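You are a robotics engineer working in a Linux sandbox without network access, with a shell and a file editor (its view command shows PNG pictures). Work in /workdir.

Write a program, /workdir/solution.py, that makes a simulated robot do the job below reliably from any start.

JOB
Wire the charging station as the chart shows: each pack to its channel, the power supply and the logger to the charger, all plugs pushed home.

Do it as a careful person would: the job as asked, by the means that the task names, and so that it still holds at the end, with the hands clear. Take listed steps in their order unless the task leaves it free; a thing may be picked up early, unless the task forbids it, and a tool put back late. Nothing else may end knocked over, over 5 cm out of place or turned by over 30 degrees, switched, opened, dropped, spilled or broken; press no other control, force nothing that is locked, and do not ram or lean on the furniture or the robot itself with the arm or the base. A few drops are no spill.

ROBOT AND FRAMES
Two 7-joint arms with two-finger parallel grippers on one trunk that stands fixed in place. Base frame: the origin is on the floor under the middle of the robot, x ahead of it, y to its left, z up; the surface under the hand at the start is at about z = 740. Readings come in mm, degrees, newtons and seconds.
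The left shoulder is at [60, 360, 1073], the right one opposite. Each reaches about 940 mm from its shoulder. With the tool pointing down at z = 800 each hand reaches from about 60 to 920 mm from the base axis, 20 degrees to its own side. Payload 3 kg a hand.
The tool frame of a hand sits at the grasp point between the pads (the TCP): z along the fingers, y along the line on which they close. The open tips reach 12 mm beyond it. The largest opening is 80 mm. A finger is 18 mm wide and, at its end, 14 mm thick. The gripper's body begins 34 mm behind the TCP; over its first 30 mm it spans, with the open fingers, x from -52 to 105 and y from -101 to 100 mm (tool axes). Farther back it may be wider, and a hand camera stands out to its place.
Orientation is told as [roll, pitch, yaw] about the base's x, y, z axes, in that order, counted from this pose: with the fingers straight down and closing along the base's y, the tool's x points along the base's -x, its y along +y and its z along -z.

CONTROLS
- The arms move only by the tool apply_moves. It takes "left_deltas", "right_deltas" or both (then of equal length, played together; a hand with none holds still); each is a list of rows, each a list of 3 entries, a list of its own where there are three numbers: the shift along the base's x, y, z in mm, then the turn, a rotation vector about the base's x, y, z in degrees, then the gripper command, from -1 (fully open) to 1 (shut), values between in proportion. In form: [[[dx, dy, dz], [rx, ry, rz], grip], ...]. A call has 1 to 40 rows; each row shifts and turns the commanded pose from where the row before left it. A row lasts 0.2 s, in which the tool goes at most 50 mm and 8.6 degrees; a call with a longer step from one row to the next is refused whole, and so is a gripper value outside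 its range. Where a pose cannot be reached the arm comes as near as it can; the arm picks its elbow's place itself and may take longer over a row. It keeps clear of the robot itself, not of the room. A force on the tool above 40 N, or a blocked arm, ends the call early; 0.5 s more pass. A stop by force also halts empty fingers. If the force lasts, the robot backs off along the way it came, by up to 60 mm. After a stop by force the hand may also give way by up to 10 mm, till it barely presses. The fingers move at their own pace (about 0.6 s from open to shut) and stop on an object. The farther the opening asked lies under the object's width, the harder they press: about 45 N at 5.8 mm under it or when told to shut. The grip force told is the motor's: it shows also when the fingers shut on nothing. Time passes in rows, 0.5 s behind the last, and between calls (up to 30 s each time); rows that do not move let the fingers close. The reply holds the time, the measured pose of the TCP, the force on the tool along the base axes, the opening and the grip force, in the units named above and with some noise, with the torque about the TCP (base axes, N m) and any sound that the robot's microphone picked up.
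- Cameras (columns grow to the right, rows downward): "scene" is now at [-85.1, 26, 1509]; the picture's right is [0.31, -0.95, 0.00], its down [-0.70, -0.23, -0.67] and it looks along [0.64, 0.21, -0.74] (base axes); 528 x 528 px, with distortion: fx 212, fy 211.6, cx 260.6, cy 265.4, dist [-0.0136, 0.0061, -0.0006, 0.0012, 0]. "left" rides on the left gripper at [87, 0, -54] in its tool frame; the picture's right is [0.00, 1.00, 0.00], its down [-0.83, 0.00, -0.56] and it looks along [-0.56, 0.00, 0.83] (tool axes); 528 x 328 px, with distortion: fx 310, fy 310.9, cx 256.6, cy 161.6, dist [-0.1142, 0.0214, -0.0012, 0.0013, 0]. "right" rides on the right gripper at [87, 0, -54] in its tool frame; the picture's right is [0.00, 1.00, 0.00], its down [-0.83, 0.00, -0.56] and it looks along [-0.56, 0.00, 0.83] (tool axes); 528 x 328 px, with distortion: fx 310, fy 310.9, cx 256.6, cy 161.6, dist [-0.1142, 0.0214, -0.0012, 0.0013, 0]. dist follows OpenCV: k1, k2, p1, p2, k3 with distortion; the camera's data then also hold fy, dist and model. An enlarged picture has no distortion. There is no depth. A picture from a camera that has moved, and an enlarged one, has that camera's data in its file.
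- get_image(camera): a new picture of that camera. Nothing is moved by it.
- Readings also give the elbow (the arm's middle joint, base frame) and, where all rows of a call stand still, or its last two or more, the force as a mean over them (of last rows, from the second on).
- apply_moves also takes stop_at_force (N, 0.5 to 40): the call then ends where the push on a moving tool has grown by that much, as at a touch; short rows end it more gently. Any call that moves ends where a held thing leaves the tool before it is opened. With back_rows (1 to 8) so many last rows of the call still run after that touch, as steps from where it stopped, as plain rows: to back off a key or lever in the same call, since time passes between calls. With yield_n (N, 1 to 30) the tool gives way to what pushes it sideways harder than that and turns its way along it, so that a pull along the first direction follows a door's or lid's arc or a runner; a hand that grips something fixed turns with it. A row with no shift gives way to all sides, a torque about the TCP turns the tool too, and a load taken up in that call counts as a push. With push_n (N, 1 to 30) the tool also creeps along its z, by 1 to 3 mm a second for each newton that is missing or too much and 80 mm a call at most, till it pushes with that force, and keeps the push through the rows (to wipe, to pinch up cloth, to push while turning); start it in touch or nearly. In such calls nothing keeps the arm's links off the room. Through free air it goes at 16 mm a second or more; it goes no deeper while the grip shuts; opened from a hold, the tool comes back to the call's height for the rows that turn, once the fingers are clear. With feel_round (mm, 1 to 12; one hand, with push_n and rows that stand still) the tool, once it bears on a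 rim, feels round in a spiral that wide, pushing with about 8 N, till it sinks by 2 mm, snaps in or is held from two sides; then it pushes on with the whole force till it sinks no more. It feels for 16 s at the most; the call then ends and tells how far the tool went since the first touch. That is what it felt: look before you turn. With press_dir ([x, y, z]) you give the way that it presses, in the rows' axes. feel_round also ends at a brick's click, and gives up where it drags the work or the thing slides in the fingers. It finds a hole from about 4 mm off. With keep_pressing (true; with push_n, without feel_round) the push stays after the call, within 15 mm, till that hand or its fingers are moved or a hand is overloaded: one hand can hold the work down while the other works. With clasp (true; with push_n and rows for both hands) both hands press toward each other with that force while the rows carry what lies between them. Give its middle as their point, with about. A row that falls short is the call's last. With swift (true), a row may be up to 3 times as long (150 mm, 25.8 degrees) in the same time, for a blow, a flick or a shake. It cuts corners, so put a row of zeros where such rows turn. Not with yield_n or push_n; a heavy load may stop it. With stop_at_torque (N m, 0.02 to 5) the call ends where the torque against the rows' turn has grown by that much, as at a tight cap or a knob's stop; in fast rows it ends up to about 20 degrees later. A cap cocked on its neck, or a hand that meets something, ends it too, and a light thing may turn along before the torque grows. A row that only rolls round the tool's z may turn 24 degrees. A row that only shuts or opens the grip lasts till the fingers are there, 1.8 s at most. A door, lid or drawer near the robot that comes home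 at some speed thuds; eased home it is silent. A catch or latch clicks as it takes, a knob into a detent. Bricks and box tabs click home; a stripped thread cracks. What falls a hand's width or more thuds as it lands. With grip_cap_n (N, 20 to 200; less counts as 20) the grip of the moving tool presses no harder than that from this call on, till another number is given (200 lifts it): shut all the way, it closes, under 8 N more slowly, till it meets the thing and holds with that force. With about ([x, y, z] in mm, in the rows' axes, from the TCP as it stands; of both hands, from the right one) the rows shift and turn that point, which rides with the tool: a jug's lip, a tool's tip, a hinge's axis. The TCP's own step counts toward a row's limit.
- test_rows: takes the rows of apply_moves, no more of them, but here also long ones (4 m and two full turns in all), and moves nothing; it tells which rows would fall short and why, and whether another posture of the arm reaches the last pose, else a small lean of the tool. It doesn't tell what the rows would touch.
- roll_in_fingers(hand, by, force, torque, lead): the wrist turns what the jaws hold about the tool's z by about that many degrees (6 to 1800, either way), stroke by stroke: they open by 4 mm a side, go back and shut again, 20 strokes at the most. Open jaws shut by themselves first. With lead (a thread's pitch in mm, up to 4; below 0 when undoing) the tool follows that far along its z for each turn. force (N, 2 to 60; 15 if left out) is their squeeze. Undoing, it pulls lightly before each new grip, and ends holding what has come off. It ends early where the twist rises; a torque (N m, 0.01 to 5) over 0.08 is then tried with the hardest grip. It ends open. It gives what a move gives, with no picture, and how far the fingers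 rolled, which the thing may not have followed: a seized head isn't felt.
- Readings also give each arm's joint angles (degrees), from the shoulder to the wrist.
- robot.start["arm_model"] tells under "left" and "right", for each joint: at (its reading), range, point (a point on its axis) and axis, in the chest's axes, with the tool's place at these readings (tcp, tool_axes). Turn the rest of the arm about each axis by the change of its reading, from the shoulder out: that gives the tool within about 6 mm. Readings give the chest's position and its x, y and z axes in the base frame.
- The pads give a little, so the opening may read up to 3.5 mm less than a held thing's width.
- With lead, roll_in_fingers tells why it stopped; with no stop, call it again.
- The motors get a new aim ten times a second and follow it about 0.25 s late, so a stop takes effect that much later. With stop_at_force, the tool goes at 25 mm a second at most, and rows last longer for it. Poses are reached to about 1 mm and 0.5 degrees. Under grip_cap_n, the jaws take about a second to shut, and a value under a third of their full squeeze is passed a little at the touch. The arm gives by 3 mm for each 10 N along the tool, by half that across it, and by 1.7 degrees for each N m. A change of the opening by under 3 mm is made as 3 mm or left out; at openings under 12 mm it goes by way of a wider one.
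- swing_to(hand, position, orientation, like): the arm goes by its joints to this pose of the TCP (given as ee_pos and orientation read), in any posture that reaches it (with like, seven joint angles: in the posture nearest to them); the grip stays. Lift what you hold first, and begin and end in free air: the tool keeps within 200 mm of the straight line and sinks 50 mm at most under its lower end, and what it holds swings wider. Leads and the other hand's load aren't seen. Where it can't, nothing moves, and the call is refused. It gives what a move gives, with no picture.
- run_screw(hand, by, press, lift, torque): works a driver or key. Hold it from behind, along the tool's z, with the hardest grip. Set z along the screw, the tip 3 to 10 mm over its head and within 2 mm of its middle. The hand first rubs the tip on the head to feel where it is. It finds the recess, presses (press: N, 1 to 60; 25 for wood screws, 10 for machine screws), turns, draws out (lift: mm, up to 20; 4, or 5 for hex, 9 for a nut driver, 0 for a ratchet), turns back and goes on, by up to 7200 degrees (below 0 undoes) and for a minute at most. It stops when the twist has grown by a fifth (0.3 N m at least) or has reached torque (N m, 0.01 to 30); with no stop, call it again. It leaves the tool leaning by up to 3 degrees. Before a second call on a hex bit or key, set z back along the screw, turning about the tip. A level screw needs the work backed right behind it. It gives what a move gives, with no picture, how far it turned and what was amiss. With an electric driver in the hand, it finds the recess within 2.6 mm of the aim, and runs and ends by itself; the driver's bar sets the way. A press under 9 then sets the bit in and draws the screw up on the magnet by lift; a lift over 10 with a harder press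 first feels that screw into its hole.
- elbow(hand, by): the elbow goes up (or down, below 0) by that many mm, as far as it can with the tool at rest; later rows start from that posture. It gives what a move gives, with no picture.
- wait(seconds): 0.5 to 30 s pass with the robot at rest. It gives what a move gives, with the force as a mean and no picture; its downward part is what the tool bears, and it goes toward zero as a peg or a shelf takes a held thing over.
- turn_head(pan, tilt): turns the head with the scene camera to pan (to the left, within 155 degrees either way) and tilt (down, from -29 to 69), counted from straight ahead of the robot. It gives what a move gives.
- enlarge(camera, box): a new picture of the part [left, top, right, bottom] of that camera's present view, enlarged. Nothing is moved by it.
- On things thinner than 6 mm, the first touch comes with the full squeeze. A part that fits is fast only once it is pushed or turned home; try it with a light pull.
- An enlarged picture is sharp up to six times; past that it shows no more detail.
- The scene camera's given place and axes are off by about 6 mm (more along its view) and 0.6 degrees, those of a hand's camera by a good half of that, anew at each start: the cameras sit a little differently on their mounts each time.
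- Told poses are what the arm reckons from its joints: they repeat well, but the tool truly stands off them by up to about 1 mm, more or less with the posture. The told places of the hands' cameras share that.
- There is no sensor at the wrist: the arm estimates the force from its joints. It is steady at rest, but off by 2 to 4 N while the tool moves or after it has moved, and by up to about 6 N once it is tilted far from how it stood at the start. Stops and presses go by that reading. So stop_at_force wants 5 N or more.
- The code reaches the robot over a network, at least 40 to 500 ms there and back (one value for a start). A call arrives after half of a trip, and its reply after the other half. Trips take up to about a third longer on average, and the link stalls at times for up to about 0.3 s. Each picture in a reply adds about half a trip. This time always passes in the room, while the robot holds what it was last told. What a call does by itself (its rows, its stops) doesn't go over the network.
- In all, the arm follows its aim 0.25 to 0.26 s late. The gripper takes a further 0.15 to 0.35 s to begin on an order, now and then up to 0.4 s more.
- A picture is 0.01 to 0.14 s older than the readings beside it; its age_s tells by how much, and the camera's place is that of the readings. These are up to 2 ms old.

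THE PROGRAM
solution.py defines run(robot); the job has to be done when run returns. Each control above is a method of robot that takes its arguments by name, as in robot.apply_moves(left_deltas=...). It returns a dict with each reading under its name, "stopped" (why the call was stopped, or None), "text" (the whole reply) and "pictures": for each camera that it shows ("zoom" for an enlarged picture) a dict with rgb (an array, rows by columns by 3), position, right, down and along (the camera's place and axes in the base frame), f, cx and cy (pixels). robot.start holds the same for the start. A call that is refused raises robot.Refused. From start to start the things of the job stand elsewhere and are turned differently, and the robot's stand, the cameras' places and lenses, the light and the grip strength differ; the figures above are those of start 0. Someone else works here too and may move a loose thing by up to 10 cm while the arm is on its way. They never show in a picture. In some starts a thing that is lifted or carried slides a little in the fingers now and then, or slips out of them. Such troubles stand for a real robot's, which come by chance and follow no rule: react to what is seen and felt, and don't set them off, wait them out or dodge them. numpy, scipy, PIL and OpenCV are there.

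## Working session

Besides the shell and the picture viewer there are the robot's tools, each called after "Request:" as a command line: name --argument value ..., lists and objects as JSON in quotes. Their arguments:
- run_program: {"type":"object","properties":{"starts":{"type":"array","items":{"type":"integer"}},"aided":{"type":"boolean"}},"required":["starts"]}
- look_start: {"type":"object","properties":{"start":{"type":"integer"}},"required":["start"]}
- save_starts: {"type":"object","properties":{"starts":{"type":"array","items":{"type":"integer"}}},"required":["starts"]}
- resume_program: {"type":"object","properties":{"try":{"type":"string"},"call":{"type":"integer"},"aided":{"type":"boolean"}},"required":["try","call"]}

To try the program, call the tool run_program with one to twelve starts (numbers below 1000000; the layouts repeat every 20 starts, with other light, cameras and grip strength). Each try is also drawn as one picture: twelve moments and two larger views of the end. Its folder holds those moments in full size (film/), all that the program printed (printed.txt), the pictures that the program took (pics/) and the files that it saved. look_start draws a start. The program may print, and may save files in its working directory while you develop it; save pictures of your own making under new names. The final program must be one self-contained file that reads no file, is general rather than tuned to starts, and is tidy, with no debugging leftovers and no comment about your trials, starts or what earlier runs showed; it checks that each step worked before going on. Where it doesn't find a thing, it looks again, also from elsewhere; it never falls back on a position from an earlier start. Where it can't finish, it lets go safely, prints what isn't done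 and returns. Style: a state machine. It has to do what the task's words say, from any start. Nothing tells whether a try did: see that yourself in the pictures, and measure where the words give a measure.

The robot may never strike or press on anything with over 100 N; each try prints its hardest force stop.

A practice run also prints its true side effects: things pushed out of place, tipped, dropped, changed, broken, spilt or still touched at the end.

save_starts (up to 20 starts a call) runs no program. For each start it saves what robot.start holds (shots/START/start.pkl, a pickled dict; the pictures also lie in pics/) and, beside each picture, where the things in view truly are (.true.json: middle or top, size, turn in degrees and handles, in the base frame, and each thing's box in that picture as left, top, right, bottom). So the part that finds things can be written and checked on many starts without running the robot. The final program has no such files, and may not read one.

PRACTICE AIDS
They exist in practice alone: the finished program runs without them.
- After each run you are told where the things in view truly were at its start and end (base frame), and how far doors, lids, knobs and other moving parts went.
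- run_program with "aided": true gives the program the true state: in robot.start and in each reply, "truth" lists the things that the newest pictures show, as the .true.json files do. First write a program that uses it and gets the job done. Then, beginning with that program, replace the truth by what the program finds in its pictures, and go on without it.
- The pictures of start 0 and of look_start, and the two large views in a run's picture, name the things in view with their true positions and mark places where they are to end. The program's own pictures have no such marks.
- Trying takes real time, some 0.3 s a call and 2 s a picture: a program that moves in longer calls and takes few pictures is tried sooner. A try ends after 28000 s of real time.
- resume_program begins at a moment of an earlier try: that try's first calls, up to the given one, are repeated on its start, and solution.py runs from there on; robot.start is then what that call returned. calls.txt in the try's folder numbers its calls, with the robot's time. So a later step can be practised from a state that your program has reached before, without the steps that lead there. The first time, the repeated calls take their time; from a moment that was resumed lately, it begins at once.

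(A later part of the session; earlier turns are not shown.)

```bash
cd /workdir && cat src/c_leads.py
```

```text
# --------------------------------------------------------------------------
# Seeing plugs and cords
# --------------------------------------------------------------------------
STRIDE = 4.0


def distance_to(mask):
    return cv2.distanceTransform((~mask).astype(np.uint8), cv2.DIST_L2, 5)


def colour_classes(rgb, on_wood, blur):
    """Share of each lead colour in each pixel, judged against the wood around it."""
    rgb = np.maximum(cv2.GaussianBlur(np.asarray(rgb, np.float32), (0, 0), 0.5), 0) + 3
    r, g, b = np.moveaxis(rgb, -1, 0)
    redness, yellowness = 1 - g / r, 1 - b / g
    wood = on_wood & (yellowness > 0.13) & (yellowness < 0.5) & (redness > 0) & (redness < 0.27) & (r > 35)
    typical = np.median(rgb[wood], 0) if wood.sum() > 50 else np.array([130.0, 110.0, 75.0])
    wood = (wood & (b / r < 1.12 * typical[2] / typical[0])).astype(np.float32)
    local = ((cv2.GaussianBlur(rgb * wood[..., None], (0, 0), blur) + 0.01 * typical)
             / (cv2.GaussianBlur(wood, (0, 0), blur) + 0.01)[..., None])
    light = r / local[..., 0]
    black = ramp(light, 0.55, 0.25)
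    yellow = ramp(yellowness - 1 + typical[2] / typical[1], 0.12, 0.36) * ramp(redness, 0.55, 0.42) * ramp(light, 0.3, 0.45)
    red = ramp(redness, 0.28, 0.55) * ramp(yellowness, 0.7, 0.5) * ramp(light, 0.15, 0.3)
    white = ramp(b / r * local[..., 0] / local[..., 2], 1.06, 1.28) * ramp(light, 0.45, 0.7)
    return {'yellow': yellow, 'red': red, 'white': white, 'black': black * (1 - red)}


def bar_surface(rear, front, width, height, squareness, spacing):
    """Middles and outward area vectors of patches that cover a rounded bar along x."""
    half = np.array([front - rear, width, height]) / 2
    middles, areas = [], []
    for axis, side in itertools.product(range(3), (-1, 1)):
        ticks = [[side] if k == axis else np.linspace(-1, 1, max(2, round(2 * half[k] / spacing)) + 1) for k in range(3)]
        p = np.stack(np.meshgrid(*ticks, indexing='ij'), -1).squeeze(axis)
        section = (abs(p[..., 1]) ** squareness + abs(p[..., 2]) ** squareness) ** (1 / squareness)
        p = half * p / ((abs(p[..., 0]) ** 20 + section ** 20) ** (1 / 20))[..., None]
        middle = (p[1:, 1:] + p[:-1, :-1] + p[1:, :-1] + p[:-1, 1:]).reshape(-1, 3) / 4
        area = np.cross(p[1:, 1:] - p[:-1, :-1], p[1:, :-1] - p[:-1, 1:]).reshape(-1, 3) / 2
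        middles.append(middle + [(rear + front) / 2, 0, 0])
        areas.append(area * np.sign((area * middle).sum(1))[:, None])
    return np.vstack(middles), np.vstack(areas)


def plug_parts(kind, spacing):
    """Surfaces of a plug as (colour, weight, middles, areas); the body comes first."""
    rear, shoulder, tip, width = PLUG_SIZE[kind]
    parts = [(kind, 1.0, (rear, shoulder, width, PLUG_HEIGHT, 2 if kind == 'black' else 14)),
             ('black', 1.0, (rear - RELIEF, rear, 7, 7, 2)),
             (CORD_COLOUR[kind], 1.5, (rear - RELIEF - 12, rear - RELIEF, 4, 4, 2))]
    if kind == 'yellow':
        parts.append((kind, 0.6, (shoulder, tip, 14, 7, 14)))
    return [(colour, weight, *bar_surface(*bar, spacing)) for colour, weight, bar in parts]


def cover(view, field, middles, areas, places, axes):
    """Sum of a field over the outline of a surface, for many poses; and the outline's area."""
    points = middles @ axes.transpose(0, 2, 1) + places[:, None]
    sight = view.camera.pos - points
    distance = norm(sight)
    facing = np.maximum((areas @ axes.transpose(0, 2, 1) * sight).sum(-1), 0) / distance
    facing *= (norm(view.camera.pos - places.mean(0)) / distance) ** 2
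    return (sample(field, view.project(points)) * facing).sum(1), facing.sum(1)


def match_plug(view, fields, parts, rows):
    """Evidence for a plug at poses given as rows of (x, y, z, yaw, pitch, roll), and the most that it could be."""
    axes = Rotation.from_euler('ZYX', rows[:, 3:], degrees=True).as_matrix()
    return sum(weight * np.array(cover(view, fields[colour], middles, areas, rows[:, :3], axes))
               for colour, weight, middles, areas in parts)


def climb(score, start, steps, rounds):
    """Maximise a function of many parameter rows at once, by ever finer patterns."""
    best, steps = np.array(start, float), np.array(steps, float)
    pattern = grid(*[(0, -1, 1) if step else [0] for step in steps])
    for _ in range(rounds):
        for _ in range(8):
            values = score(best + pattern * steps)
            if values.argmax() == 0:
                break
            best = best + pattern[values.argmax()] * steps
        steps /= 2
    return best, values.max()


class TableMap:
    """The table top as seen from one place, laid out flat and sorted into colours."""

    def __init__(self, views, x_range, y_range, step):
        self.camera, self.step = views[0].camera, step
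        self.corner = np.array([x_range[1], y_range[1], CORD_RADIUS])
        points = plane_points(self.corner, [0, -1, 0], [-1, 0, 0], (0, np.ptp(y_range)), (0, np.ptp(x_range)), step)
        margins = np.array([view.margin(points) for view in views])
        self.rgb = np.choose(margins.argmax(0)[..., None], [view.colours(points) for view in views])
        x, y = points[..., 0], points[..., 1]
        seen = margins.max(0) > 1
        station = (x > -7.5) & (abs(y) < 345)
        table = seen & ~station & (x > TABLE_FRONT) & (y < TABLE_LEFT)
        self.classes = colour_classes(self.rgb, table, 10 / step)
        foreign = np.where(table, sum(self.classes.values()) + (self.rgb[..., 1] > self.rgb[..., 0] + 15) > 0.3, ~station)
        foreign |= distance_to(foreign) * step < 1.5
        self.bulky = table & (distance_to((distance_to(~foreign) * step > 21) & ~station) * step < 28) & foreign
        table &= ~self.bulky
        seen &= ~(self.bulky & (y < 0) & (x > TABLE_FRONT + 30))
        for colour, where in (('yellow', seen & (x < 2)), ('red', seen & (x < 2)), ('white', table), ('black', table)):
            self.classes[colour] = self.classes[colour] * where
        self.bare = table * np.clip(1 - sum(self.classes.values()), 0, 1)
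        self.station = station

    def project(self, points):
        sight = np.asarray(points, float) - self.camera.pos
        flat = self.camera.pos[:2] + sight[..., :2] * ((CORD_RADIUS - self.camera.pos[2]) / sight[..., 2])[..., None]
        return (self.corner[:2] - flat)[..., ::-1] / self.step

    def place(self, uv, z):
        """The point at height z that shows at a pixel."""
        flat = self.corner[:2] - np.asarray(uv, float)[..., ::-1] * self.step
        share = (self.camera.pos[2] - np.asarray(z, float)) / (self.camera.pos[2] - CORD_RADIUS)
        xy = self.camera.pos[:2] + (flat - self.camera.pos[:2]) * share[..., None]
        return np.concatenate([xy, np.broadcast_to(z, xy.shape[:-1])[..., None]], -1)

    def outline(self, points, grow=0.0):
        mask = np.zeros(self.bare.shape, np.uint8)
        cv2.fillConvexPoly(mask, cv2.convexHull(np.round(self.project(points)).astype(np.int32)), 1)
        size = 2 * int(grow / self.step) + 1
        return cv2.dilate(mask, np.ones((size, size), np.uint8)) > 0

    def fields(self, kind, spacing, taken=None):
        """Evidence for and against each part of a plug of this kind, pixel by pixel."""
        fields = {}
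        for colour in {kind, 'black', CORD_COLOUR[kind]}:
            others = sum(share for name, share in self.classes.items() if name != colour)
            field = self.classes[colour] - self.bare - 0.25 * others
            if taken is not None:
                field = np.where(taken, -0.5, field)
            fields[colour] = cv2.GaussianBlur(field.astype(np.float32), (0, 0), 0.45 * spacing / self.step)
        return fields

    def fit_plug(self, kind, fields, spacing, starts):
        """Best pose of a plug lying flat, from rows of (x, y, heading); with the share that shows."""
        parts = plug_parts(kind, spacing)

        def match(rows):
            return match_plug(self, fields, parts, np.insert(rows, [2, 3, 3], [PLUG_HEIGHT / 2, 0, 0], 1))

        values = match(starts)[0]
        first = starts[values.argmax()]
        other = abs(wrap(starts[:, 2] - first[2])) > 50
        seeds = [first] + ([starts[other][values[other].argmax()]] if other.any() else [])
        best, _ = max((climb(lambda rows: match(rows)[0], seed, (2, 2, 8), 4) for seed in seeds), key=lambda result: result[1])
        return level_pose([best[0], best[1], PLUG_HEIGHT / 2, wrap(best[2])]), np.divide(*match(best[None]))[0]

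    def find_plugs(self, kind, known):
        """All loose plugs of a kind as (pose, quality), the clearest first.

        Where a plug is known to have lain, a part of it showing is enough.
        """
        taken = np.zeros(self.bare.shape, bool)
        found = []
        for _ in range(14):
            blobs = cv2.GaussianBlur((self.classes[kind] * ~taken).astype(np.float32), (0, 0), 6 / self.step)
            if blobs.max() < 0.42:
                break
            x, y, _ = self.place(np.unravel_index(blobs.argmax(), blobs.shape)[::-1], PLUG_HEIGHT / 2)
            starts = np.array([(*((x, y, 0) + turn(heading) @ (along, across, 0))[:2], heading)
                               for heading, along, across in grid(range(0, 360, 20), (-2, 4, 10), (-3, 0, 3))])
            pose, quality = self.fit_plug(kind, self.fields(kind, 3.0, taken), 3.0, starts)
            if quality > 0.3:
                found.append((pose, quality))
                taken |= self.outline(pose(plug_corners(kind)))
            else:
                taken |= self.outline(grid((x - 4, x + 4), (y - 4, y + 4), [PLUG_HEIGHT / 2]))
        for old in known:
            if all(norm(pose.pos - old.pos) > 13 for pose, _ in found):
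                starts = [*old.pos[:2], old.yaw] + grid(*[range(-9, 10, 3)] * 2, (-15, 0, 15))
                pose, quality = self.fit_plug(kind, self.fields(kind, 3.0), 3.0, starts)
                if quality > 0.15 and all(norm(other.pos - pose.pos) > 13 for other, _ in found):
                    found.append((pose, quality))
        return sorted(found, key=lambda plug: -plug[1])

    def centre_on_cord(self, kind, pose):
        """The sideways shift that brings a hand's pose over the nearest cord of this kind, or None."""
        across = np.arange(-7, 7.1, 0.5)
        flat = Pose([*pose.pos[:2], CORD_RADIUS + 0.5], turn(pose.yaw))
        share = sample(self.classes[CORD_COLOUR[kind]], self.project(flat(grid(range(-4, 5), across, [0]))))
        profile = ndimage.gaussian_filter1d(share.reshape(9, -1).mean(0), 3)
        best = np.argmax(profile - 0.04 * abs(across))
        return across[best] * flat.axes[:, 1] if profile[best] > 0.35 else None

    def follow_cord(self, kind, poses):
        """Follow the cord from the first of these plugs.

        Returns the pixel path of its first stretch, and (cost, pixel path) of a cord to each other plug.
        """
        own = cv2.GaussianBlur(self.classes[CORD_COLOUR[kind]].astype(np.float32), (0, 0), 1.0 / self.step)
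        toll = (1 - ramp(own, 0.1, 0.85)) * (0.45 + 1.3 * (self.bare + self.station))
        tails = np.array([pose([[PLUG_SIZE[kind][0] - RELIEF - back, 0, 0] for back in (2, 8)]) for pose in poses])
        droop = tails[:, 0, 2] - PLUG_HEIGHT / 2
        tails = self.project(tails)
        outward = np.arctan2(*(tails[:, 1] - tails[:, 0]).T[::-1])
        bends = np.radians([-32, -20, -12, -6, -2.5, 0, 2.5, 6, 12, 20, 32])
        starts = grid((-2, 0, 2), (-2, 0, 2), (-0.25, 0, 0.25))
        uv, angle, cost = tails[0, 0] + starts[:, :2] / self.step, outward[0] + starts[:, 2], 0.1 * norm(starts)
        history, best = [(uv, None)], [(np.inf, 0, 0)] * len(poses)
        for n in range(1, int((CORD_LENGTH + droop[0] + droop.max() + 50) / STRIDE)):
            parent = np.repeat(np.arange(len(cost)), len(bends))
            bend = np.tile(bends, len(cost))
            angle = angle[parent] + bend
            uv = uv[parent] + STRIDE / self.step * np.c_[np.cos(angle), np.sin(angle)]
            cost = cost[parent] + 0.45 + sample(toll - 0.45, uv) + 9 * bend ** 2
            order = np.argsort(cost)
            cells = np.round(np.c_[uv[order] * self.step / 2.5, angle[order] / 0.2]).astype(np.int64)
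            keep = order[np.sort(np.unique(cells @ [1 << 40, 1 << 20, 1], return_index=True)[1])[:600]]
            uv, angle, cost = uv[keep], angle[keep], cost[keep]
            history.append((uv, parent[keep]))
            for k in range(1, len(poses)):
                excess = (n + 1) * STRIDE - CORD_LENGTH - droop[0] - droop[k]
                total = (cost + (excess / (18 + 0.25 * (droop[0] + droop[k]))) ** 2
                         + 0.35 * self.step * norm(uv - tails[k, 0]) + 3 * (1 + np.cos(angle - outward[k])))
                best[k] = min(best[k], (total.min(), n, total.argmin()))

        def path(n, i):
            points = []
            for places, parents in history[n::-1]:
                points.append(places[i])
                i = None if parents is None else parents[i]
            return np.array(points[::-1])

        return path(45, 0)[:36], [(total, path(n, i)) for total, n, i in best[1:]]


def plug_corners(kind):
    rear, shoulder, tip, width = PLUG_SIZE[kind]
    return np.vstack([grid((rear, shoulder), (-width / 2, width / 2), (-PLUG_HEIGHT / 2, PLUG_HEIGHT / 2)),
                      grid([tip], (1.5 - width / 2, width / 2 - 1.5), (-3, 3))])


def locate_plug(maps, kind, old, sight):
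    """The pose of a plug in close views, or None. It may be propped up, hang by its cord or lie on its side.

    old: where it would be if it lay flat, as seen along sight. The last view is the one from the hand's way down.
    """
    parts, corners = plug_parts(kind, 2.5), plug_corners(kind)
    fields = [near.fields(kind, 2.5) for near in maps]

    def match(rows):
        return sum(match_plug(near, field, parts, rows) for near, field in zip(maps, fields))

    def score(rows):
        lowest = rows[:, 2] + (Rotation.from_euler('ZYX', rows[:, 3:], degrees=True).as_matrix()[:, 2] @ corners.T).min(1)
        return match(rows)[0] - 12 * np.minimum(lowest, 0) ** 2 - 0.4 * abs(rows[:, 4]) - 0.15 * abs(rows[:, 5])

    starts = np.array([[*(old([along, across, 0]) + rise * sight / sight[2]), old.yaw + yaw, pitch, roll]
                       for along, across, rise, yaw, pitch, roll in grid(
                           (-5, 0, 5), (-4, 0, 4), (0, 4, 9, 15, 22, 30), (-24, -12, 0, 12, 24), (-15, 0, 20, 40),
                           [0] if kind == 'black' else (0, 90))])
    best, _ = climb(score, starts[score(starts).argmax()], (2, 2, 2, 6, 8, 0 if kind == 'black' else 16), 3)
    if best[2] < PLUG_HEIGHT / 2 + 3.5 and abs(best[4]) < 9 and abs(best[5]) < 30:
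        pose, quality = maps[-1].fit_plug(kind, fields[-1], 2.5, best[None, [0, 1, 3]])
    else:
        pose, quality = Pose(best[:3], turn(best[3], best[4])), np.divide(*match(best[None]))[0]
    astray = norm(np.cross(pose.pos - old.pos, sight / norm(sight)))
    return pose if quality > 0.3 and astray < 9 and abs(wrap(pose.yaw - old.yaw)) < 35 else None


def gauge_plug(view, kind, expected):
    """Pose in the hand's frame of the plug between the fingers, and how clearly its outline shows."""
    rgb = np.maximum(cv2.GaussianBlur(view.rgb.astype(np.float32), (0, 0), 1.0), 0) + 3
    r, g, b = np.moveaxis(rgb, -1, 0)
    if kind == 'yellow':
        share = ramp(1 - b / g, 0.27, 0.42) * ramp(g / r, 0.45, 0.58) * ramp(g / r, 1.15, 1.0)
        share *= ramp(g / np.percentile(g[share >= min(share.max(), 0.9)], 70), 0.35, 0.6)
    elif kind == 'white':
        share = ramp(b / r, 0.66, 0.82) * ramp(g / np.percentile(g, 80), 0.3, 0.5)
    else:
        share = ramp(np.log(r / np.percentile(r, 85)), -0.7, -1.5)
    scale = view.f[0] / norm(view.camera.pos - expected.pos)
    best = np.array([*expected.pos, expected.pitch])
    prior = best.copy()
    for blur, steps in ((1.3, (1.5, 0.5, 1, 4)), (0.5, (0.6, 0.3, 0.4, 1.5))):
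        parts = plug_parts(kind, 1.5 * blur)[:2]
        field = -2.5 * blur * scale ** 2 * ndimage.gaussian_laplace(share, blur * scale)

        def edge_length(rows):
            axes = np.array([turn(0, pitch) for pitch in rows[:, 3]])
            return sum(cover(view, field, middles, areas, rows[:, :3], axes)[0] * (1 if colour == kind else -1)
                       for colour, _, middles, areas in parts)

        def score(rows):
            return edge_length(rows) - (((rows - prior) / (4, 1, 4, 10)) ** 2).sum(1)

        if blur > 1:
            starts = prior + grid(range(-6, 7, 3), [0], range(-8, 9, 2), range(-24, 25, 6))
            best = starts[score(starts).argmax()]
        best, _ = climb(score, best, steps, 3)
    return Pose(best[:3], turn(0, best[3])), edge_length(best[None])[0]
```

```bash
cd /workdir && cat src/d_model.py
```

```text
# --------------------------------------------------------------------------
# What lies on the table
# --------------------------------------------------------------------------
class Plug:
    """One end of a lead."""

    def __init__(self, kind):
        self.kind = kind
        self.mate = None
        self.pose = None        # where it was last seen or left
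        self.seen = False
        self.handled = False    # its lead was moved since the last survey
        self.socket = None      # the socket that it sits in
        self.goal = None        # the socket that it is meant for
        self.firm = False       # it has snapped in and is not suspected of having come out
        self.pressed = False    # no lead was moved since it was last pushed home
        self.cord = None        # points along its cord, from this end on
        self.whole = False      # the cord could be followed to the mate
        self.doubt = 0.0        # how little of its cord shows where it should begin
        self.under = {}         # for each other plug, how sure it is that its cord lies over this one's
        self.beneath = set()    # plugs whose cords run over this plug
        self.tries = []         # grasps that were tried on it

    @property
    def tail(self):
        return self.pose([PLUG_SIZE[self.kind][0] - RELIEF, 0, 0])


class Way(enum.Enum):
    """Ways to take a plug."""
    PLUG_IN = 'by its body, to plug it in'
    SHIFT = 'by its body, to lay it down in a better place'
    PULL = 'by its cord, to draw it into the open'
    PRESS = 'by its body, to press it home again'
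    UNPLUG = 'by its body, to take it out of a wrong socket'


def join(first, second):
    first.mate, second.mate = second, first


def match_plugs(table, plugs):
    """Tell which of the plugs in view is which, by their cords and by where they last were.

    Two leads exchange ends if their cords clearly show that they were mixed up.
    """
    kind = plugs[0].kind
    loose = [plug for plug in plugs if plug.socket is None]
    found = table.find_plugs(kind, [plug.pose for plug in loose if plug.pose])[:min(len(loose) + 2, 9)] if loose else []
    seated = [plug for plug in plugs if plug.socket is not None]
    poses = [pose for pose, _ in found] + [plug.pose for plug in seated]
    absent = len(poses)
    link = np.full((absent + 1, absent + 1), 40.0)
    stretches, paths = [], {}
    for i, pose in enumerate(poses):
        others = [j for j in range(absent) if j != i]
        stretch, results = table.follow_cord(kind, [pose] + [poses[j] for j in others])
        stretches.append(stretch)
        for j, (cost, path) in zip(others, results):
            paths[i, j] = cost, path
    for i, j in itertools.combinations(range(absent), 2):
        cost, path = paths[i, j]
        if paths[j, i][0] < cost:
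            cost, path = paths[j, i][0], paths[j, i][1][::-1]
        paths[i, j], paths[j, i] = (cost, path), (cost, path[::-1])
        link[i, j] = link[j, i] = min(cost, 40) + 0.01 * norm(poses[i].pos - poses[j].pos)

    def surprise(plug, pose):
        if plug.pose is None:
            return 0.0
        moved = norm(pose.pos - plug.pose.pos)
        return np.interp(moved, (0, 5, 40, 150, 600), (0, 0.5, 8, 12, 20)) * (0.4 if plug.handled else 1)

    choices = list(range(len(found))) + [absent] * max(len(loose) - len(found), 0)
    orders = np.array(list(itertools.permutations(choices, len(loose))), int)
    index = {plug: orders[:, n] for n, plug in enumerate(loose)}
    index.update({plug: np.full(len(orders), len(found) + n) for n, plug in enumerate(seated)})
    total = sum(link[index[plug], index[plug.mate]] for plug in plugs) / 2
    for plug in loose:
        costs = [surprise(plug, pose) + 40 * (1 - quality) for pose, quality in found]
        total = total + np.array(costs + [40.0] * (len(seated) + 1))[index[plug]]
    chosen = {plug: rows[total.argmin()] for plug, rows in index.items()}
    for a, b in itertools.permutations(plugs, 2):
        now, other = ([link[chosen[p], chosen[q]] for p, q in ends]
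                      for ends in (((a, a.mate), (b, b.mate)), ((a, b), (a.mate, b.mate))))
        if b is not a.mate and max(other) < 17 and sum(other) < sum(now) - 9:
            join(a.mate, b.mate)
            join(a, b)
    for plug, i in chosen.items():
        plug.seen = i != absent
        cost, path = paths.get((i, chosen[plug.mate]), (np.inf, None))
        plug.whole = cost < 38
        plug.cord = path if plug.whole else stretches[i] if plug.seen else None
        if plug.seen:
            plug.pose, plug.handled = poses[i], False
            plug.doubt = 1 - sample(table.classes[CORD_COLOUR[kind]], stretches[i][2:12]).mean() + 0.2 * (not plug.whole)


def sort_layers(table, plugs):
    """Where two cords cross, tell from the colour there which of them lies on top."""
    for plug in plugs:
        plug.under = {}
        for other in plugs:
            if other in (plug, plug.mate) or plug.cord is None or other.cord is None:
                continue
            runs, count = ndimage.label(norm(plug.cord[:, None] - other.cord).min(1) * table.step < 2.9)
            shown = [sample(table.classes[CORD_COLOUR[end.kind]], plug.cord) for end in (other, plug)]
            if count:
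                plug.under[other] = ramp(max(ndimage.maximum(shown[0] - shown[1], runs, range(1, count + 1))), -0.3, 0.3)


def hanging_height(end, along):
    """Height of a cord at some distance from the plug at this pose."""
    span = 35 if end.pos[2] < SOCKET_Z / 2 else 230
    return CORD_RADIUS + (end.pos[2] - CORD_RADIUS) * np.cos(np.pi / 2 * ramp(along, 0, span)) ** 2


def raise_cords(table, plugs):
    """Turn the cords' pixel paths into points, lifted where they leave a plug or climb over one."""
    lying = [plug for plug in plugs if plug.seen and plug.socket is None]
    for plug in plugs:
        plug.beneath = set()
    for plug in plugs:
        if plug.cord is None:
            continue
        path = plug.cord
        along = STRIDE * np.arange(len(path))
        z = np.maximum(hanging_height(plug.pose, along), hanging_height(plug.mate.pose, along[::-1]) if plug.whole else 0)
        shows = sample(table.classes[CORD_COLOUR[plug.kind]], path) > 0.5
        for under in lying:
            rear, shoulder, _, width = PLUG_SIZE[under.kind]
            x, y, _ = under.pose.inverse()(table.place(path, np.maximum(z, PLUG_HEIGHT + CORD_RADIUS))).T
            over = shows & (x > rear) & (x < shoulder + 3) & (abs(y) < width / 2)
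            if under in (plug, plug.mate):
                over &= (along if under is plug else along[::-1]) > 40
            if over.sum() >= 2:
                under.beneath.add(plug)
                gap = abs(along[:, None] - along[over]).min(1)
                z = np.maximum(z, CORD_RADIUS + PLUG_HEIGHT * np.cos(np.pi / 2 * ramp(gap, 0, 55)) ** 2)
        plug.cord = table.place(path, z)


class Obstacles:
    """What is on the table around one plug: solid things as heights on a grid of 1 mm, cords as points."""
    CORNER = np.array([-400, -540])

    def __init__(self, table, plugs, around):
        self.z = np.zeros((560, 1080), np.float32)
        rows = [np.zeros((0, 5))]
        for plug in plugs:
            if plug.cord is not None:
                along = STRIDE * np.arange(len(plug.cord))
                ends = [(plug, along), (plug.mate, along[::-1])][:1 + plug.whole]
                rows.append(np.c_[plug.cord, np.min([arc + 999 * (end.socket is None) for end, arc in ends], 0),
                                  np.min([arc + 999 * (end is not around) for end, arc in ends], 0)])
            if plug.seen and plug is not around:
                rear = PLUG_SIZE[plug.kind][0]
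                self.add_solid(plug.pose(plug_corners(plug.kind)), plug.pose.pos[2] + PLUG_HEIGHT / 2)
                self.add_solid(plug.pose(grid((rear, rear - RELIEF), (-3, 3), [0])), plug.pose.pos[2] + 3.5)
        rows = np.vstack(rows)
        self.cords = rows[:, :3]
        self.play = rows[:, 3]      # length of cord to the nearest plug that sits in a socket
        self.own = rows[:, 4]       # length of cord to the plug itself
        self.loops = [plug for plug in plugs if plug.whole and None not in (plug.socket, plug.mate.socket)]
        for front, middle, half, top in STATION_BLOCKS:
            self.add_solid(grid((front, 150), (middle - half, middle + half), [0]), top)
        places = table.place(np.argwhere(table.bulky)[:, ::-1], 10.0)
        cells = self.cells(places[places[:, 1] < 0])
        self.z[cells] = np.maximum(self.z[cells], 30)
        self.tight, self.loose = (cv2.dilate(self.z, cv2.getStructuringElement(cv2.MORPH_ELLIPSE, (n, n))) for n in (3, 9))
        taken = self.z > 0
        taken[self.cells(self.cords[self.own > 140])] = True
        self.room = distance_to(taken)

    def cells(self, points):
        index = np.round(points[..., :2] - self.CORNER).astype(int)
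        return np.clip(index[..., 0], 0, len(self.z) - 1), np.clip(index[..., 1], 0, self.z.shape[1] - 1)

    def add_solid(self, corners, top):
        mask = np.zeros(self.z.shape, np.uint8)
        cv2.fillConvexPoly(mask, cv2.convexHull(np.stack(self.cells(corners)[::-1], -1).astype(np.int32)), 1)
        np.maximum(self.z, mask * np.float32(top), out=self.z)

    def clearance(self, pose, opening):
        """How far a hand must be raised to clear the solid things, and how narrowly it then passes them."""
        tips, rest = (pose(points) for points in hand_underside(opening))
        at_tips, at_rest = self.cells(tips), self.cells(rest)
        rise = max(0, (self.tight[at_tips] + 0.3 - tips[:, 2]).max(), (self.tight[at_rest] + 2 - rest[:, 2]).max())
        graze = (max(0, (self.loose[at_tips] - tips[:, 2]).max() - rise)
                 + max(0, (self.loose[at_rest] + 4 - rest[:, 2]).max() - rise))
        return rise, min(graze, 14.0)

    def cords_around(self, pose, chosen):
        """The chosen cord points near a hand: how far ahead and to the left of its fingertips, how high, and their play."""
        x, y, z = ((self.cords - pose([0, 0, -FINGER_TIP]) * [1, 1, 0]) @ turn(pose.yaw)).T
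        near = chosen & (np.hypot(x, y) < 70)
        return x[near], y[near], z[near], self.play[near]

    def cords_beside(self, pose, chosen):
        """Sideways offset, height and play of the chosen cord points that lie abreast of the fingers."""
        x, y, z, play = self.cords_around(pose, chosen)
        abreast = (x < 11.5) & (x > z * np.tan(np.radians(pose.pitch)) - 11.5)
        return y[abreast], z[abreast], play[abreast]


@functools.lru_cache(None)
def hand_underside(opening):
    """Points of the fingertips with the gap between them, and of the rest of the hand."""
    inner = opening / 2
    tips = grid(np.linspace(-9, 9, 7), np.linspace(0, inner + FINGER, 11), [-FINGER_TIP])
    rest = np.vstack([grid((-10, -5, 0, 5, 10), [inner + y], [z]) for y, z in ((14, 5), (17, 9), (20, 13), (23, 18), (26, 22))]
                     + [grid([-9], inner + np.array([0, 7, 14]), (0, 12, 24)),
                        grid((-22, 22), np.linspace(0, 101, 14), [34]), grid((-31, 31), np.linspace(0, 101, 14), [50]),
                        grid((30, 52), (0, 16), [46]), grid((-105, -97, -80), (0, 8, 16), [48])])
    return [np.vstack([points, points * [1, -1, 1]]) for points in (tips, rest)]
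```

```bash
cd /workdir && cat src/e_plan.py
```

```text
# --------------------------------------------------------------------------
# Planning
# --------------------------------------------------------------------------
class Grasp:
    """A way to take a plug: the hand's pose on it, the opening, and where the hand is to take it."""

    def __init__(self, plug, way, cost, pose, opening, end=None):
        self.plug, self.way, self.pose, self.opening, self.end = plug, way, pose, opening, end
        self.arm = None
        self.hold = pose.inverse() @ plug.pose      # the plug in the hand's frame
        self.across = 0.0                           # how far the hand is set beside a cord
        self.entry = None                           # offset at which the shut fingers come down between raised cords
        self.slide = None                           # the way to draw the plug out before lifting it
        self.misses = 0                             # pushes that did not bring the plug home
        self.cost = cost + sum(1 + 6 * self.likeness(old) for old in plug.tries if old.way is way)

    def follow(self, pose):
        """Carry the grasp over to where the plug turns out to be, without tilting the hand too far."""
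        hand = pose @ self.plug.pose.inverse() @ self.pose
        pitch = np.clip(hand.pitch, min(self.pose.pitch, -21), 8)
        rise = max(tip_drop(pitch) + 1 - hand.pos[2], 0)
        self.pose, self.plug.pose = Pose(hand.pos + [0, 0, rise], turn(hand.yaw, pitch)), pose
        self.hold = Pose([0, 0, -rise], turn(0, hand.pitch - pitch)) @ self.hold

    def likeness(self, other):
        return np.exp(-(norm(self.pose.pos - other.pose.pos) / 14) ** 2 - ((self.opening - other.opening) / 6) ** 2
                      - (wrap(self.pose.yaw - other.pose.yaw) / 25) ** 2)


def tip_drop(tilt):
    """How far the lowest edge of the fingers lies under the grasp point."""
    return FINGER_TIP * np.cos(np.radians(tilt)) + 9 * np.sin(np.radians(abs(tilt)))


ENTRIES = grid((0, -12, 12, -24, 24), range(-30, 31, 2), [0])


def find_entry(obstacles, pose, opening, raised, level):
    """Where shut fingers can come down to a level between raised cords, to push them aside: (cost, offset)."""
    x, y, z, play = obstacles.cords_around(pose, raised)
    lean = (z - level) * np.tan(np.radians(-pose.pitch))

    def gaps(offsets, half_width):
        ahead = x - offsets[:, :1]
        return np.maximum(np.maximum(ahead, -ahead - lean) - 9, abs(y - offsets[:, 1:2]) - half_width) - CORD_RADIUS

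    pushed = gaps(ENTRIES[:1] * 0, opening / 2 + FINGER)[0] < 0
    gap = gaps(ENTRIES, FINGER).min(1, initial=99)
    bending = (0.6 * norm(ENTRIES) + opening / 2) / (play[pushed].min(initial=999) + 8)
    costs = (1.5 + 0.03 * norm(ENTRIES) + 0.04 * abs(ENTRIES[:, 0]) + 0.5 * np.maximum(6 - gap, 0) + 3 * bending
             + 3 * ramp(z[pushed].min(initial=99) - level, 6, 0) + 99 * ((gap < -1) | (bending > 1)))
    low = pose.shifted([0, 0, level + tip_drop(pose.pitch) - pose.pos[2]])
    for n in np.argsort(costs)[:12]:
        offset = turn(pose.yaw) @ ENTRIES[n]
        if costs[n] < 99 and all(obstacles.clearance(low.shifted(share * offset), 0)[0] == 0 for share in (1, 0.5)):
            return costs[n], offset
    return np.inf, None


def body_grasps(obstacles, plug, way):
    """Grasps on the plug's body with their costs.

    Fingertips may stand on cords, but none may come between them; cords above the plug can be pushed aside first.
    """
    width = PLUG_SIZE[plug.kind][3]
    if way is Way.PLUG_IN:
        options = grid((0, -8, 8, -16, 16, -24, 24), (TILT, 21, 10), (-8, -11), (6, 3, 10), (0, -2.5, 2.5))
    else:
        options = grid((0, -15, 15, -30, 30, 180, 165, 195), (5, TILT, 24), (-5, -11, 1, 7), (6, 3, 10), [0])
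    x, y, z = plug.pose.inverse()(obstacles.cords[obstacles.own > 30]).T
    overhung = (((x > 0) & (x < 23) & (abs(y) < width / 2 + 4) & (z > 4)).any()
                or obstacles.loose[obstacles.cells(plug.pose(grid((5, 11, 17), (-6, 0, 6), [0])))].max() > PLUG_HEIGHT + 1)
    others, level = obstacles.own > 14, PLUG_HEIGHT + SWEEP_GAP
    raised = others & (obstacles.cords[:, 2] > level + 0.5)
    grasps = []
    for (askew, tilt, along, slack, across), sweep in itertools.product(options, (False, True)):
        skew = np.radians(abs(wrap(2 * askew) / 2))
        opening = round(width / np.cos(skew) + 18 * np.tan(skew) + 2 * (slack + abs(across)))
        pose = Pose([*plug.pose([along, across, 0])[:2], tip_drop(tilt) + 1.0], turn(wrap(plug.pose.yaw + askew), -tilt))
        y, z, play = obstacles.cords_beside(pose, others & ~(raised & sweep))
        beyond = abs(y) - opening / 2
        nearest_raised, nearest = beyond[z > 6].min(initial=99), beyond.min(initial=99)
        least_play = play[(z > 6) & (beyond < FINGER + 1)].min(initial=999)
        if nearest_raised < 2 or least_play < 25 or abs(pose.yaw) > 125:
            continue
        rise, graze = obstacles.clearance(pose, opening)
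        rise = max(rise, 3.3 * (nearest < FINGER + 2))
        highest = 5.3 - 9 * np.sin(np.radians(tilt)) - 1 if plug.kind == 'black' else 4.2
        if rise > highest:
            continue
        entry_cost, entry = find_entry(obstacles, pose, opening, raised, level) if sweep else (0, None)
        cost = (2 * rise / highest + 0.25 * graze + np.interp(nearest_raised, (2, 7, 14, 22), (8, 4, 2.5, 0))
                + 4 * ramp(least_play, 70, 25) + ramp(nearest, 21, 16) + 14 * skew ** 2 + 0.2 * abs(slack - 6)
                + 0.15 * abs(across) + 0.08 * abs(tilt - options[0, 1]) + 0.12 * abs(along - options[0, 2])
                + 2 * bool(plug.beneath) + entry_cost)
        if cost < np.inf:
            grasp = Grasp(plug, way, cost, pose.shifted([0, 0, rise]), opening)
            square = Pose(plug.pose([along, 0, grasp.pose.pos[2] - PLUG_HEIGHT / 2]),
                          turn(plug.pose.yaw + 180 * round(askew / 180), -tilt))
            grasp.hold, grasp.entry = square.inverse() @ plug.pose, entry
            if overhung and along < 0:
                grasp.slide = -32 * plug.pose.axes[:, 0]
            grasps.append(grasp)
    return grasps


def spot_costs(obstacles, plug, places):
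    """How bad each place would be for this plug to lie in."""
    x, y = places[..., 0], places[..., 1]
    return (np.interp(obstacles.room[obstacles.cells(places)], (0, 12, 20, 34), (16, 12, 4, 0))
            + 0.15 * np.maximum(x + 75, 0) + 0.05 * np.maximum(-190 - x, 0) + 0.2 * np.maximum(abs(y) - 335, 0)
            + 0.006 * abs(y - SOCKET_Y[plug.goal]) + 0.01 * norm(places - plug.pose.pos)
            + 0.03 * np.maximum(norm(places - plug.mate.tail) - 220, 0))


def best_pull(obstacles, plug, i):
    """The best way to draw a plug into the open by point i of its cord: (cost, shift of the hand)."""
    cord = plug.cord
    ahead = cord[i - 2] - cord[i + 2]
    heading = np.degrees(np.arctan2(ahead[1], ahead[0]))
    pulls = np.array([length * turn(direction)[:, 0] for length in (40, 60, 80, 105)
                      for direction in (heading + 180, heading + 155, heading + 205, 180, 150, 210, 115, 245)])
    chain = np.repeat(np.vstack([cord[i::-max(2, i // 8)], plug.pose.pos])[None], len(pulls), 0)
    links = norm(np.diff(chain[0], axis=0))
    raised = obstacles.cords[(obstacles.cords[:, 2] > 9) & (obstacles.play < 999), :2]
    gaps, shares = np.full(len(pulls), 99.0), np.linspace(0.125, 1, 8)
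    for share in shares:
        chain[:, 0] = cord[i] + share * pulls
        for n, link in enumerate(links):
            toward = chain[:, n + 1] - chain[:, n]
            chain[:, n + 1] = chain[:, n] + toward * (link / norm(toward))[:, None]
        gaps = np.minimum(gaps, norm(chain[:, :1, :2] - raised).min(1, initial=99) + np.maximum(25 - share * norm(pulls), 0))
    nose, (x, y, _) = chain[:, -1] - chain[:, -2], chain[:, 0].T
    strain = norm(chain[:, 0] - plug.mate.tail) - (CORD_LENGTH - STRIDE * i - 30)
    costs = (spot_costs(obstacles, plug, chain[:, -1]) + 2 * np.arctan2(nose[:, 1], nose[:, 0]) ** 2 + 7 * ramp(gaps, 14, 3)
             + 0.2 * np.maximum(TABLE_FRONT + 40 - x, 0) + 0.3 * np.maximum(x + 70, 0) + 0.2 * np.maximum(abs(y) - 350, 0)
             + np.maximum(strain, 0) * (0.1 if plug.mate.socket is None else 1))
    for end in obstacles.loops:
        hooked = norm((cord[i] + shares[:, None, None] * pulls)[..., None, :2] - end.cord[:, :2]).min((0, 2)) < 18
        spanned = norm(chain[:, 0] - end.tail) + norm(chain[:, 0] - end.mate.tail)
        costs += 0.3 * hooked * np.maximum(spanned - (CORD_LENGTH - 68), 0)
    return costs.min(), pulls[costs.argmin()]


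def cord_grasps(obstacles, plug):
    """Grasps on the cord behind the plug, each with the pull that brings the plug into the open."""
    cord, grasps = plug.cord, []
    for i in range(2, min(len(cord) - 3, 62), 2):
        if cord[i, 2] > 9:
            continue
        ahead = cord[i - 2] - cord[i + 2]
        heading = np.degrees(np.arctan2(ahead[1], ahead[0]))
        pull_cost, pull = best_pull(obstacles, plug, i)
        for askew, tilt, (opening, across) in itertools.product(
                (0, -15, 15), (0, 12), ((13, 0), (12, -3), (12, 3), (26, -8), (26, 8))):
            axes = turn(wrap(2 * (heading + askew)) / 2, -tilt)
            opening += round(0.3 * abs(askew))
            pose = Pose([*cord[i, :2], tip_drop(tilt) + 0.4] + across * axes[:, 1], axes)
            others = abs(obstacles.own - STRIDE * i) > 24
            y, z, play = obstacles.cords_beside(pose, others)
            beyond, low = abs(y) - opening / 2, z < 10
            along = low & (beyond < -2.5)
            overlap = FINGER + CORD_RADIUS - beyond[low & ~along].min(initial=99)
            if overlap > 2.5 or (play[along] < 999).any():
                continue
            rise, graze = obstacles.clearance(pose, opening)
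            cost = (7 + 0.6 * pull_cost + 0.25 * graze + np.interp(overlap, (-5, 0, 2.5), (0, 2, 6)) + 3 * along.any()
                    + 0.05 * abs(askew) + 0.05 * tilt + 0.3 * abs(across) + 0.012 * STRIDE * i + 99 * rise)
            entry = None
            if (beyond[~low] < FINGER + 4).any():
                entry_cost, entry = find_entry(obstacles, pose, opening, others & (obstacles.cords[:, 2] >= 10), 5.4)
                cost += entry_cost
            if cost < 40:
                end = Pose(pose.pos + pull, turn(pose.yaw - np.clip(pose.yaw / 2, -15, 15), -tilt))
                grasps.append(Grasp(plug, Way.PULL, cost, pose, opening, end))
                grasps[-1].entry, grasps[-1].across = entry, across
    return grasps


def choose_arm(grasps, arms, goal_of):
    """The cheapest of the grasps that an arm can reach, both on the table and at its goal."""
    best = None
    for grasp in sorted(grasps, key=lambda grasp: grasp.cost):
        if best and grasp.cost > best.cost:
            break
        poses = (grasp.pose, goal_of(grasp))
        margin, arm = max(((min(arm.reach(pose) for pose in poses), arm) for arm in arms), key=lambda pair: pair[0])
        grasp.cost += 0.04 * max(35 - margin, 0)
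        if margin > 5 and (best is None or grasp.cost < best.cost):
            grasp.arm, best = arm, grasp
    return best


def find_spot(obstacles, plug, arm, arms):
    """The best place within this arm's reach to lay a plug down for the next grasp: (cost, place)."""
    spots = grid(range(-210, -59, 10), range(-340, 341, 10), [PLUG_HEIGHT / 2])
    costs = spot_costs(obstacles, plug, spots)
    upright = Pose([-8, 0, 9], turn(0, -TILT))
    inserter = max(arms, key=lambda other: other.reach(seated_pose(plug.goal) @ upright))
    n = next((n for n in np.argsort(costs) if min(a.reach(upright.shifted(spots[n])) for a in (arm, inserter)) > 30), 0)
    return costs[n], spots[n]


def plan_grasp(table, plugs, plug, arms):
    """The best way to bring this plug nearer to its socket, or None."""
    obstacles = Obstacles(table, plugs, plug)
    seat = seated_pose(plug.goal)
    plans = [choose_arm(body_grasps(obstacles, plug, Way.PLUG_IN), arms, lambda grasp: seat @ grasp.hold.inverse())]
    if plans[0] is None or plans[0].cost > 7:
        shifts = body_grasps(obstacles, plug, Way.SHIFT)
        for arm in arms:
            cost, spot = find_spot(obstacles, plug, arm, arms)
            options = [copy.copy(grasp) for grasp in shifts]
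            for grasp in options:
                backward = grasp.hold.axes[0, 0] < 0
                grasp.end = Pose(spot, turn(np.copysign(70, plug.pose.yaw) * backward)) @ grasp.hold.inverse()
                grasp.cost += 7 + 0.6 * cost + 4 * backward
            plans.append(choose_arm(options, [arm], lambda grasp: grasp.end))
        plans.append(choose_arm(cord_grasps(obstacles, plug), arms, lambda grasp: grasp.end))
    return min(filter(None, plans), key=lambda plan: plan.cost, default=None)


def likely_cord(first, second):
    """Roughly how the cord will come to lie between two plugs at these poses."""
    tails = np.array([pose([-25, 0, 0]) for pose in (first, second)]) * [1, 1, 0]
    span = tails[0] - tails[1]
    side = np.array([0, np.copysign(1, span[1]), 0])
    back = np.cross(span, [0, 0, 1]) * -side[1] / max(norm(span), 1) - [1, 0, 0]
    back /= norm(back)
    bend = tails.mean(0) + back * np.sqrt(max((0.46 * CORD_LENGTH) ** 2 - (norm(span) / 2) ** 2, 900))
    across = np.cross([0, 0, 1], back) * -side[1]
    s = np.linspace(0, 1, 30)[:, None]
    legs = [(1 - s) ** 3 * tail + 3 * s * (1 - s) ** 2 * (tail - 65 * pose.axes[:, 0])
            + 3 * s ** 2 * (1 - s) * (bend + 40 * sign * across) + s ** 3 * bend
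            for tail, pose, sign in zip(tails, (first, second), (1, -1))]
    for leg, pose in zip(legs, (first, second)):
        leg[:, 2] = hanging_height(pose, norm(leg - leg[0]))
    return np.vstack([legs[0], legs[1][::-1]])


def gap_to(cord, plug):
    """Distance from a plug's body to a cord, as seen from above."""
    return norm(cord[:, None, :2] - plug.pose(grid((-15, -5, 5), [0], [0]))[:, :2]).min()


def burial(cord, plug):
    """How much a raised cord along these points hinders the grasp of a plug.

    It is hard to push aside close to the sockets, and far from them, where it comes down to the table.
    """
    x = plug.pose.pos[0]
    gap = gap_to(cord, plug) - 16 * ramp(x, -60, -30)
    return np.interp(x, (-160, -120, -65, -35), (6.5, 3.5, 3.5, 8)) * np.interp(gap, (8, 20, 32, 48), (1, 0.7, 0.2, 0))


def side_of(plug):
    """1 for the left end of a lead, -1 for the right one: so plugged in, the cord has no loop."""
    if not plug.whole:
        return np.copysign(1, plug.mate.pose.inverse()(plug.pose.pos)[1] - plug.pose.inverse()(plug.mate.pose.pos)[1])
    steps = np.diff(np.vstack([plug.pose.pos, plug.cord[2:-2:2], plug.mate.pose.pos]), axis=0)
    return np.copysign(1, wrap(np.diff(np.degrees(np.arctan2(steps[:, 1], steps[:, 0])))).sum())


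def future_cord(lead, goals, moved):
    return likely_cord(*(seated_pose(goals[end]) if end in moved or end.socket is not None else end.pose for end in lead))


def move_cost(plug, lead, goals, moved, cord):
    """What a lead adds to the cost of plugging in a plug, once these of its ends were moved and it lies along cord."""
    socket_y = SOCKET_Y[goals[plug]]
    if plug in lead:
        if moved or plug.mate.socket is not None:
            return burial(cord[:20] if lead[1] is plug else cord[40:], plug)
        apart = (socket_y - plug.mate.pose.pos[1]) * side_of(plug)
        return 9 * ramp(apart, 25, -15) + 0.02 * max(apart - 200, 0)
    loose = [end for end in lead if end.socket is None and end not in moved]
    if moved:
        crossed = plug.cord is not None and norm(cord[:, None, :2] - plug.cord[:, :2]).min() < 8
        hindrance = burial(cord, plug)
    else:
        crossed = max(plug.under.get(end, 0) for end in lead)
        cords = [end.cord for end in lead if end.cord is not None] or [cord]
        hindrance = max(7 * bool(plug.beneath & set(lead)), burial(np.vstack(cords), plug) * (0.3 if len(loose) == 2 else 1))
    hindrance += sum(5 * ramp(norm(end.pose.pos - plug.pose.pos), 38, 22) for end in loose)
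    middle = (socket_y + SOCKET_Y[goals[plug.mate]]) / 2
    parting = abs(sum(SOCKET_Y[goals[end]] for end in lead) / 2 - middle)
    travel = 0.5 + 0.5 * ramp(abs(socket_y - plug.pose.pos[1]), 20, 200)
    first, last = sorted(((plug.pose.pos[1] + plug.mate.pose.pos[1]) / 2, middle))
    ploughed = ramp(min(last, cord[:, 1].max()) - max(first, cord[:, 1].min()), -20, 60)
    return (hindrance + crossed * travel * (0.5 + 3.5 * len(loose) + 9 * ramp(parting, 150, 320))
            + 1.2 * ploughed * len(loose) + 1.2 * (len(loose) == 1))


def share_sockets(leads, partner):
    """All ways to give the leads their sockets, the left end to the left one: (cost, goal of each plug)."""
    fresh = [(a, b) if side_of(a) > 0 else (b, a) for a, b in leads if a.socket is None and b.socket is None]
    settled = {}
    for end in itertools.chain(*leads):
        if end.socket is not None:
            settled.update({end: end.socket, end.mate: partner[end.socket]})
    free = [pair for pair in partner.items() if pair[0] < pair[1] and pair[0] not in settled.values()]
    for share in itertools.permutations(free, len(fresh)):
        if all(lead[0].kind == SOCKET_KIND[pair[0]] for lead, pair in zip(fresh, share)):
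            goals = dict(zip(itertools.chain(*fresh), itertools.chain(*share)))
            cost = sum(0.6 * ((end.pose.pos[1] - SOCKET_Y[goal]) / 100) ** 2 for end, goal in goals.items())
            yield cost, {**settled, **goals}


def rank_plugs(leads, partner):
    """Search all orders of plugging in, for the one that tangles and buries least.

    Returns, for each loose plug, the cost of the whole job when it goes next, and the goals for that case.
    """
    loose = [end for lead in leads for end in lead if end.socket is None]
    states = np.arange(1 << len(loose))
    bits = {plug: 1 << n for n, plug in enumerate(loose)}
    options = {}
    shares = sorted(share_sockets(leads, partner), key=lambda share: share[0])
    for cost, goals in [share for share in shares if share[0] < shares[0][0] + 8]:
        costs = np.zeros((len(loose), len(states)))
        for lead in leads:
            ends = [end for end in lead if end in bits]
            for moved in itertools.chain.from_iterable(itertools.combinations(ends, n) for n in range(3)):
                cord = future_cord(lead, goals, moved)
                then = states & sum(bits[end] for end in ends) == sum(bits[end] for end in moved)
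                costs[:, then] += np.array([move_cost(plug, lead, goals, moved, cord) for plug in loose])[:, None]
        steps = np.array([np.where(states & bits[plug], np.inf, row) for plug, row in zip(loose, costs)])
        after = np.array([states | bits[plug] for plug in loose])
        rest = np.zeros(len(states))
        for _ in loose:
            rest[:-1] = (steps + rest[after]).min(0)[:-1]
        for plug, step in zip(loose, costs[:, 0]):
            total = cost + step + rest[bits[plug]]
            if plug not in options or total < options[plug][0]:
                options[plug] = total, goals
    return sorted(((total, plug, goals) for plug, (total, goals) in options.items()), key=lambda option: option[0])


def plan_next(table, plugs, partner, arms):
    """The grasp that serves the whole job best, or None."""
    leads = [(a, b) for a, b in itertools.combinations(plugs, 2) if a.mate is b and a.pose and b.pose]
    least, best = np.inf, None
    for total, plug, goals in rank_plugs(leads, partner):
        total += 0.7 * len(plug.tries)
        if total < least and plug.seen and len(plug.tries) < MOST_TRIES:
            plug.goal = goals[plug]
            grasp = plan_grasp(table, plugs, plug, arms)
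            if grasp and total + 0.3 * grasp.cost < least:
                least, best = total + 0.3 * grasp.cost, grasp
    return best


def misplaced(plugs, partner):
    """The seated plugs that join, or are bound to join, sockets that do not belong together."""
    owner = {plug.socket: plug for plug in plugs if plug.socket is not None}
    return [plug for socket, plug in owner.items()
            if plug.mate.socket not in (None, partner[socket]) or owner.get(partner[socket], plug.mate) is not plug.mate]
```

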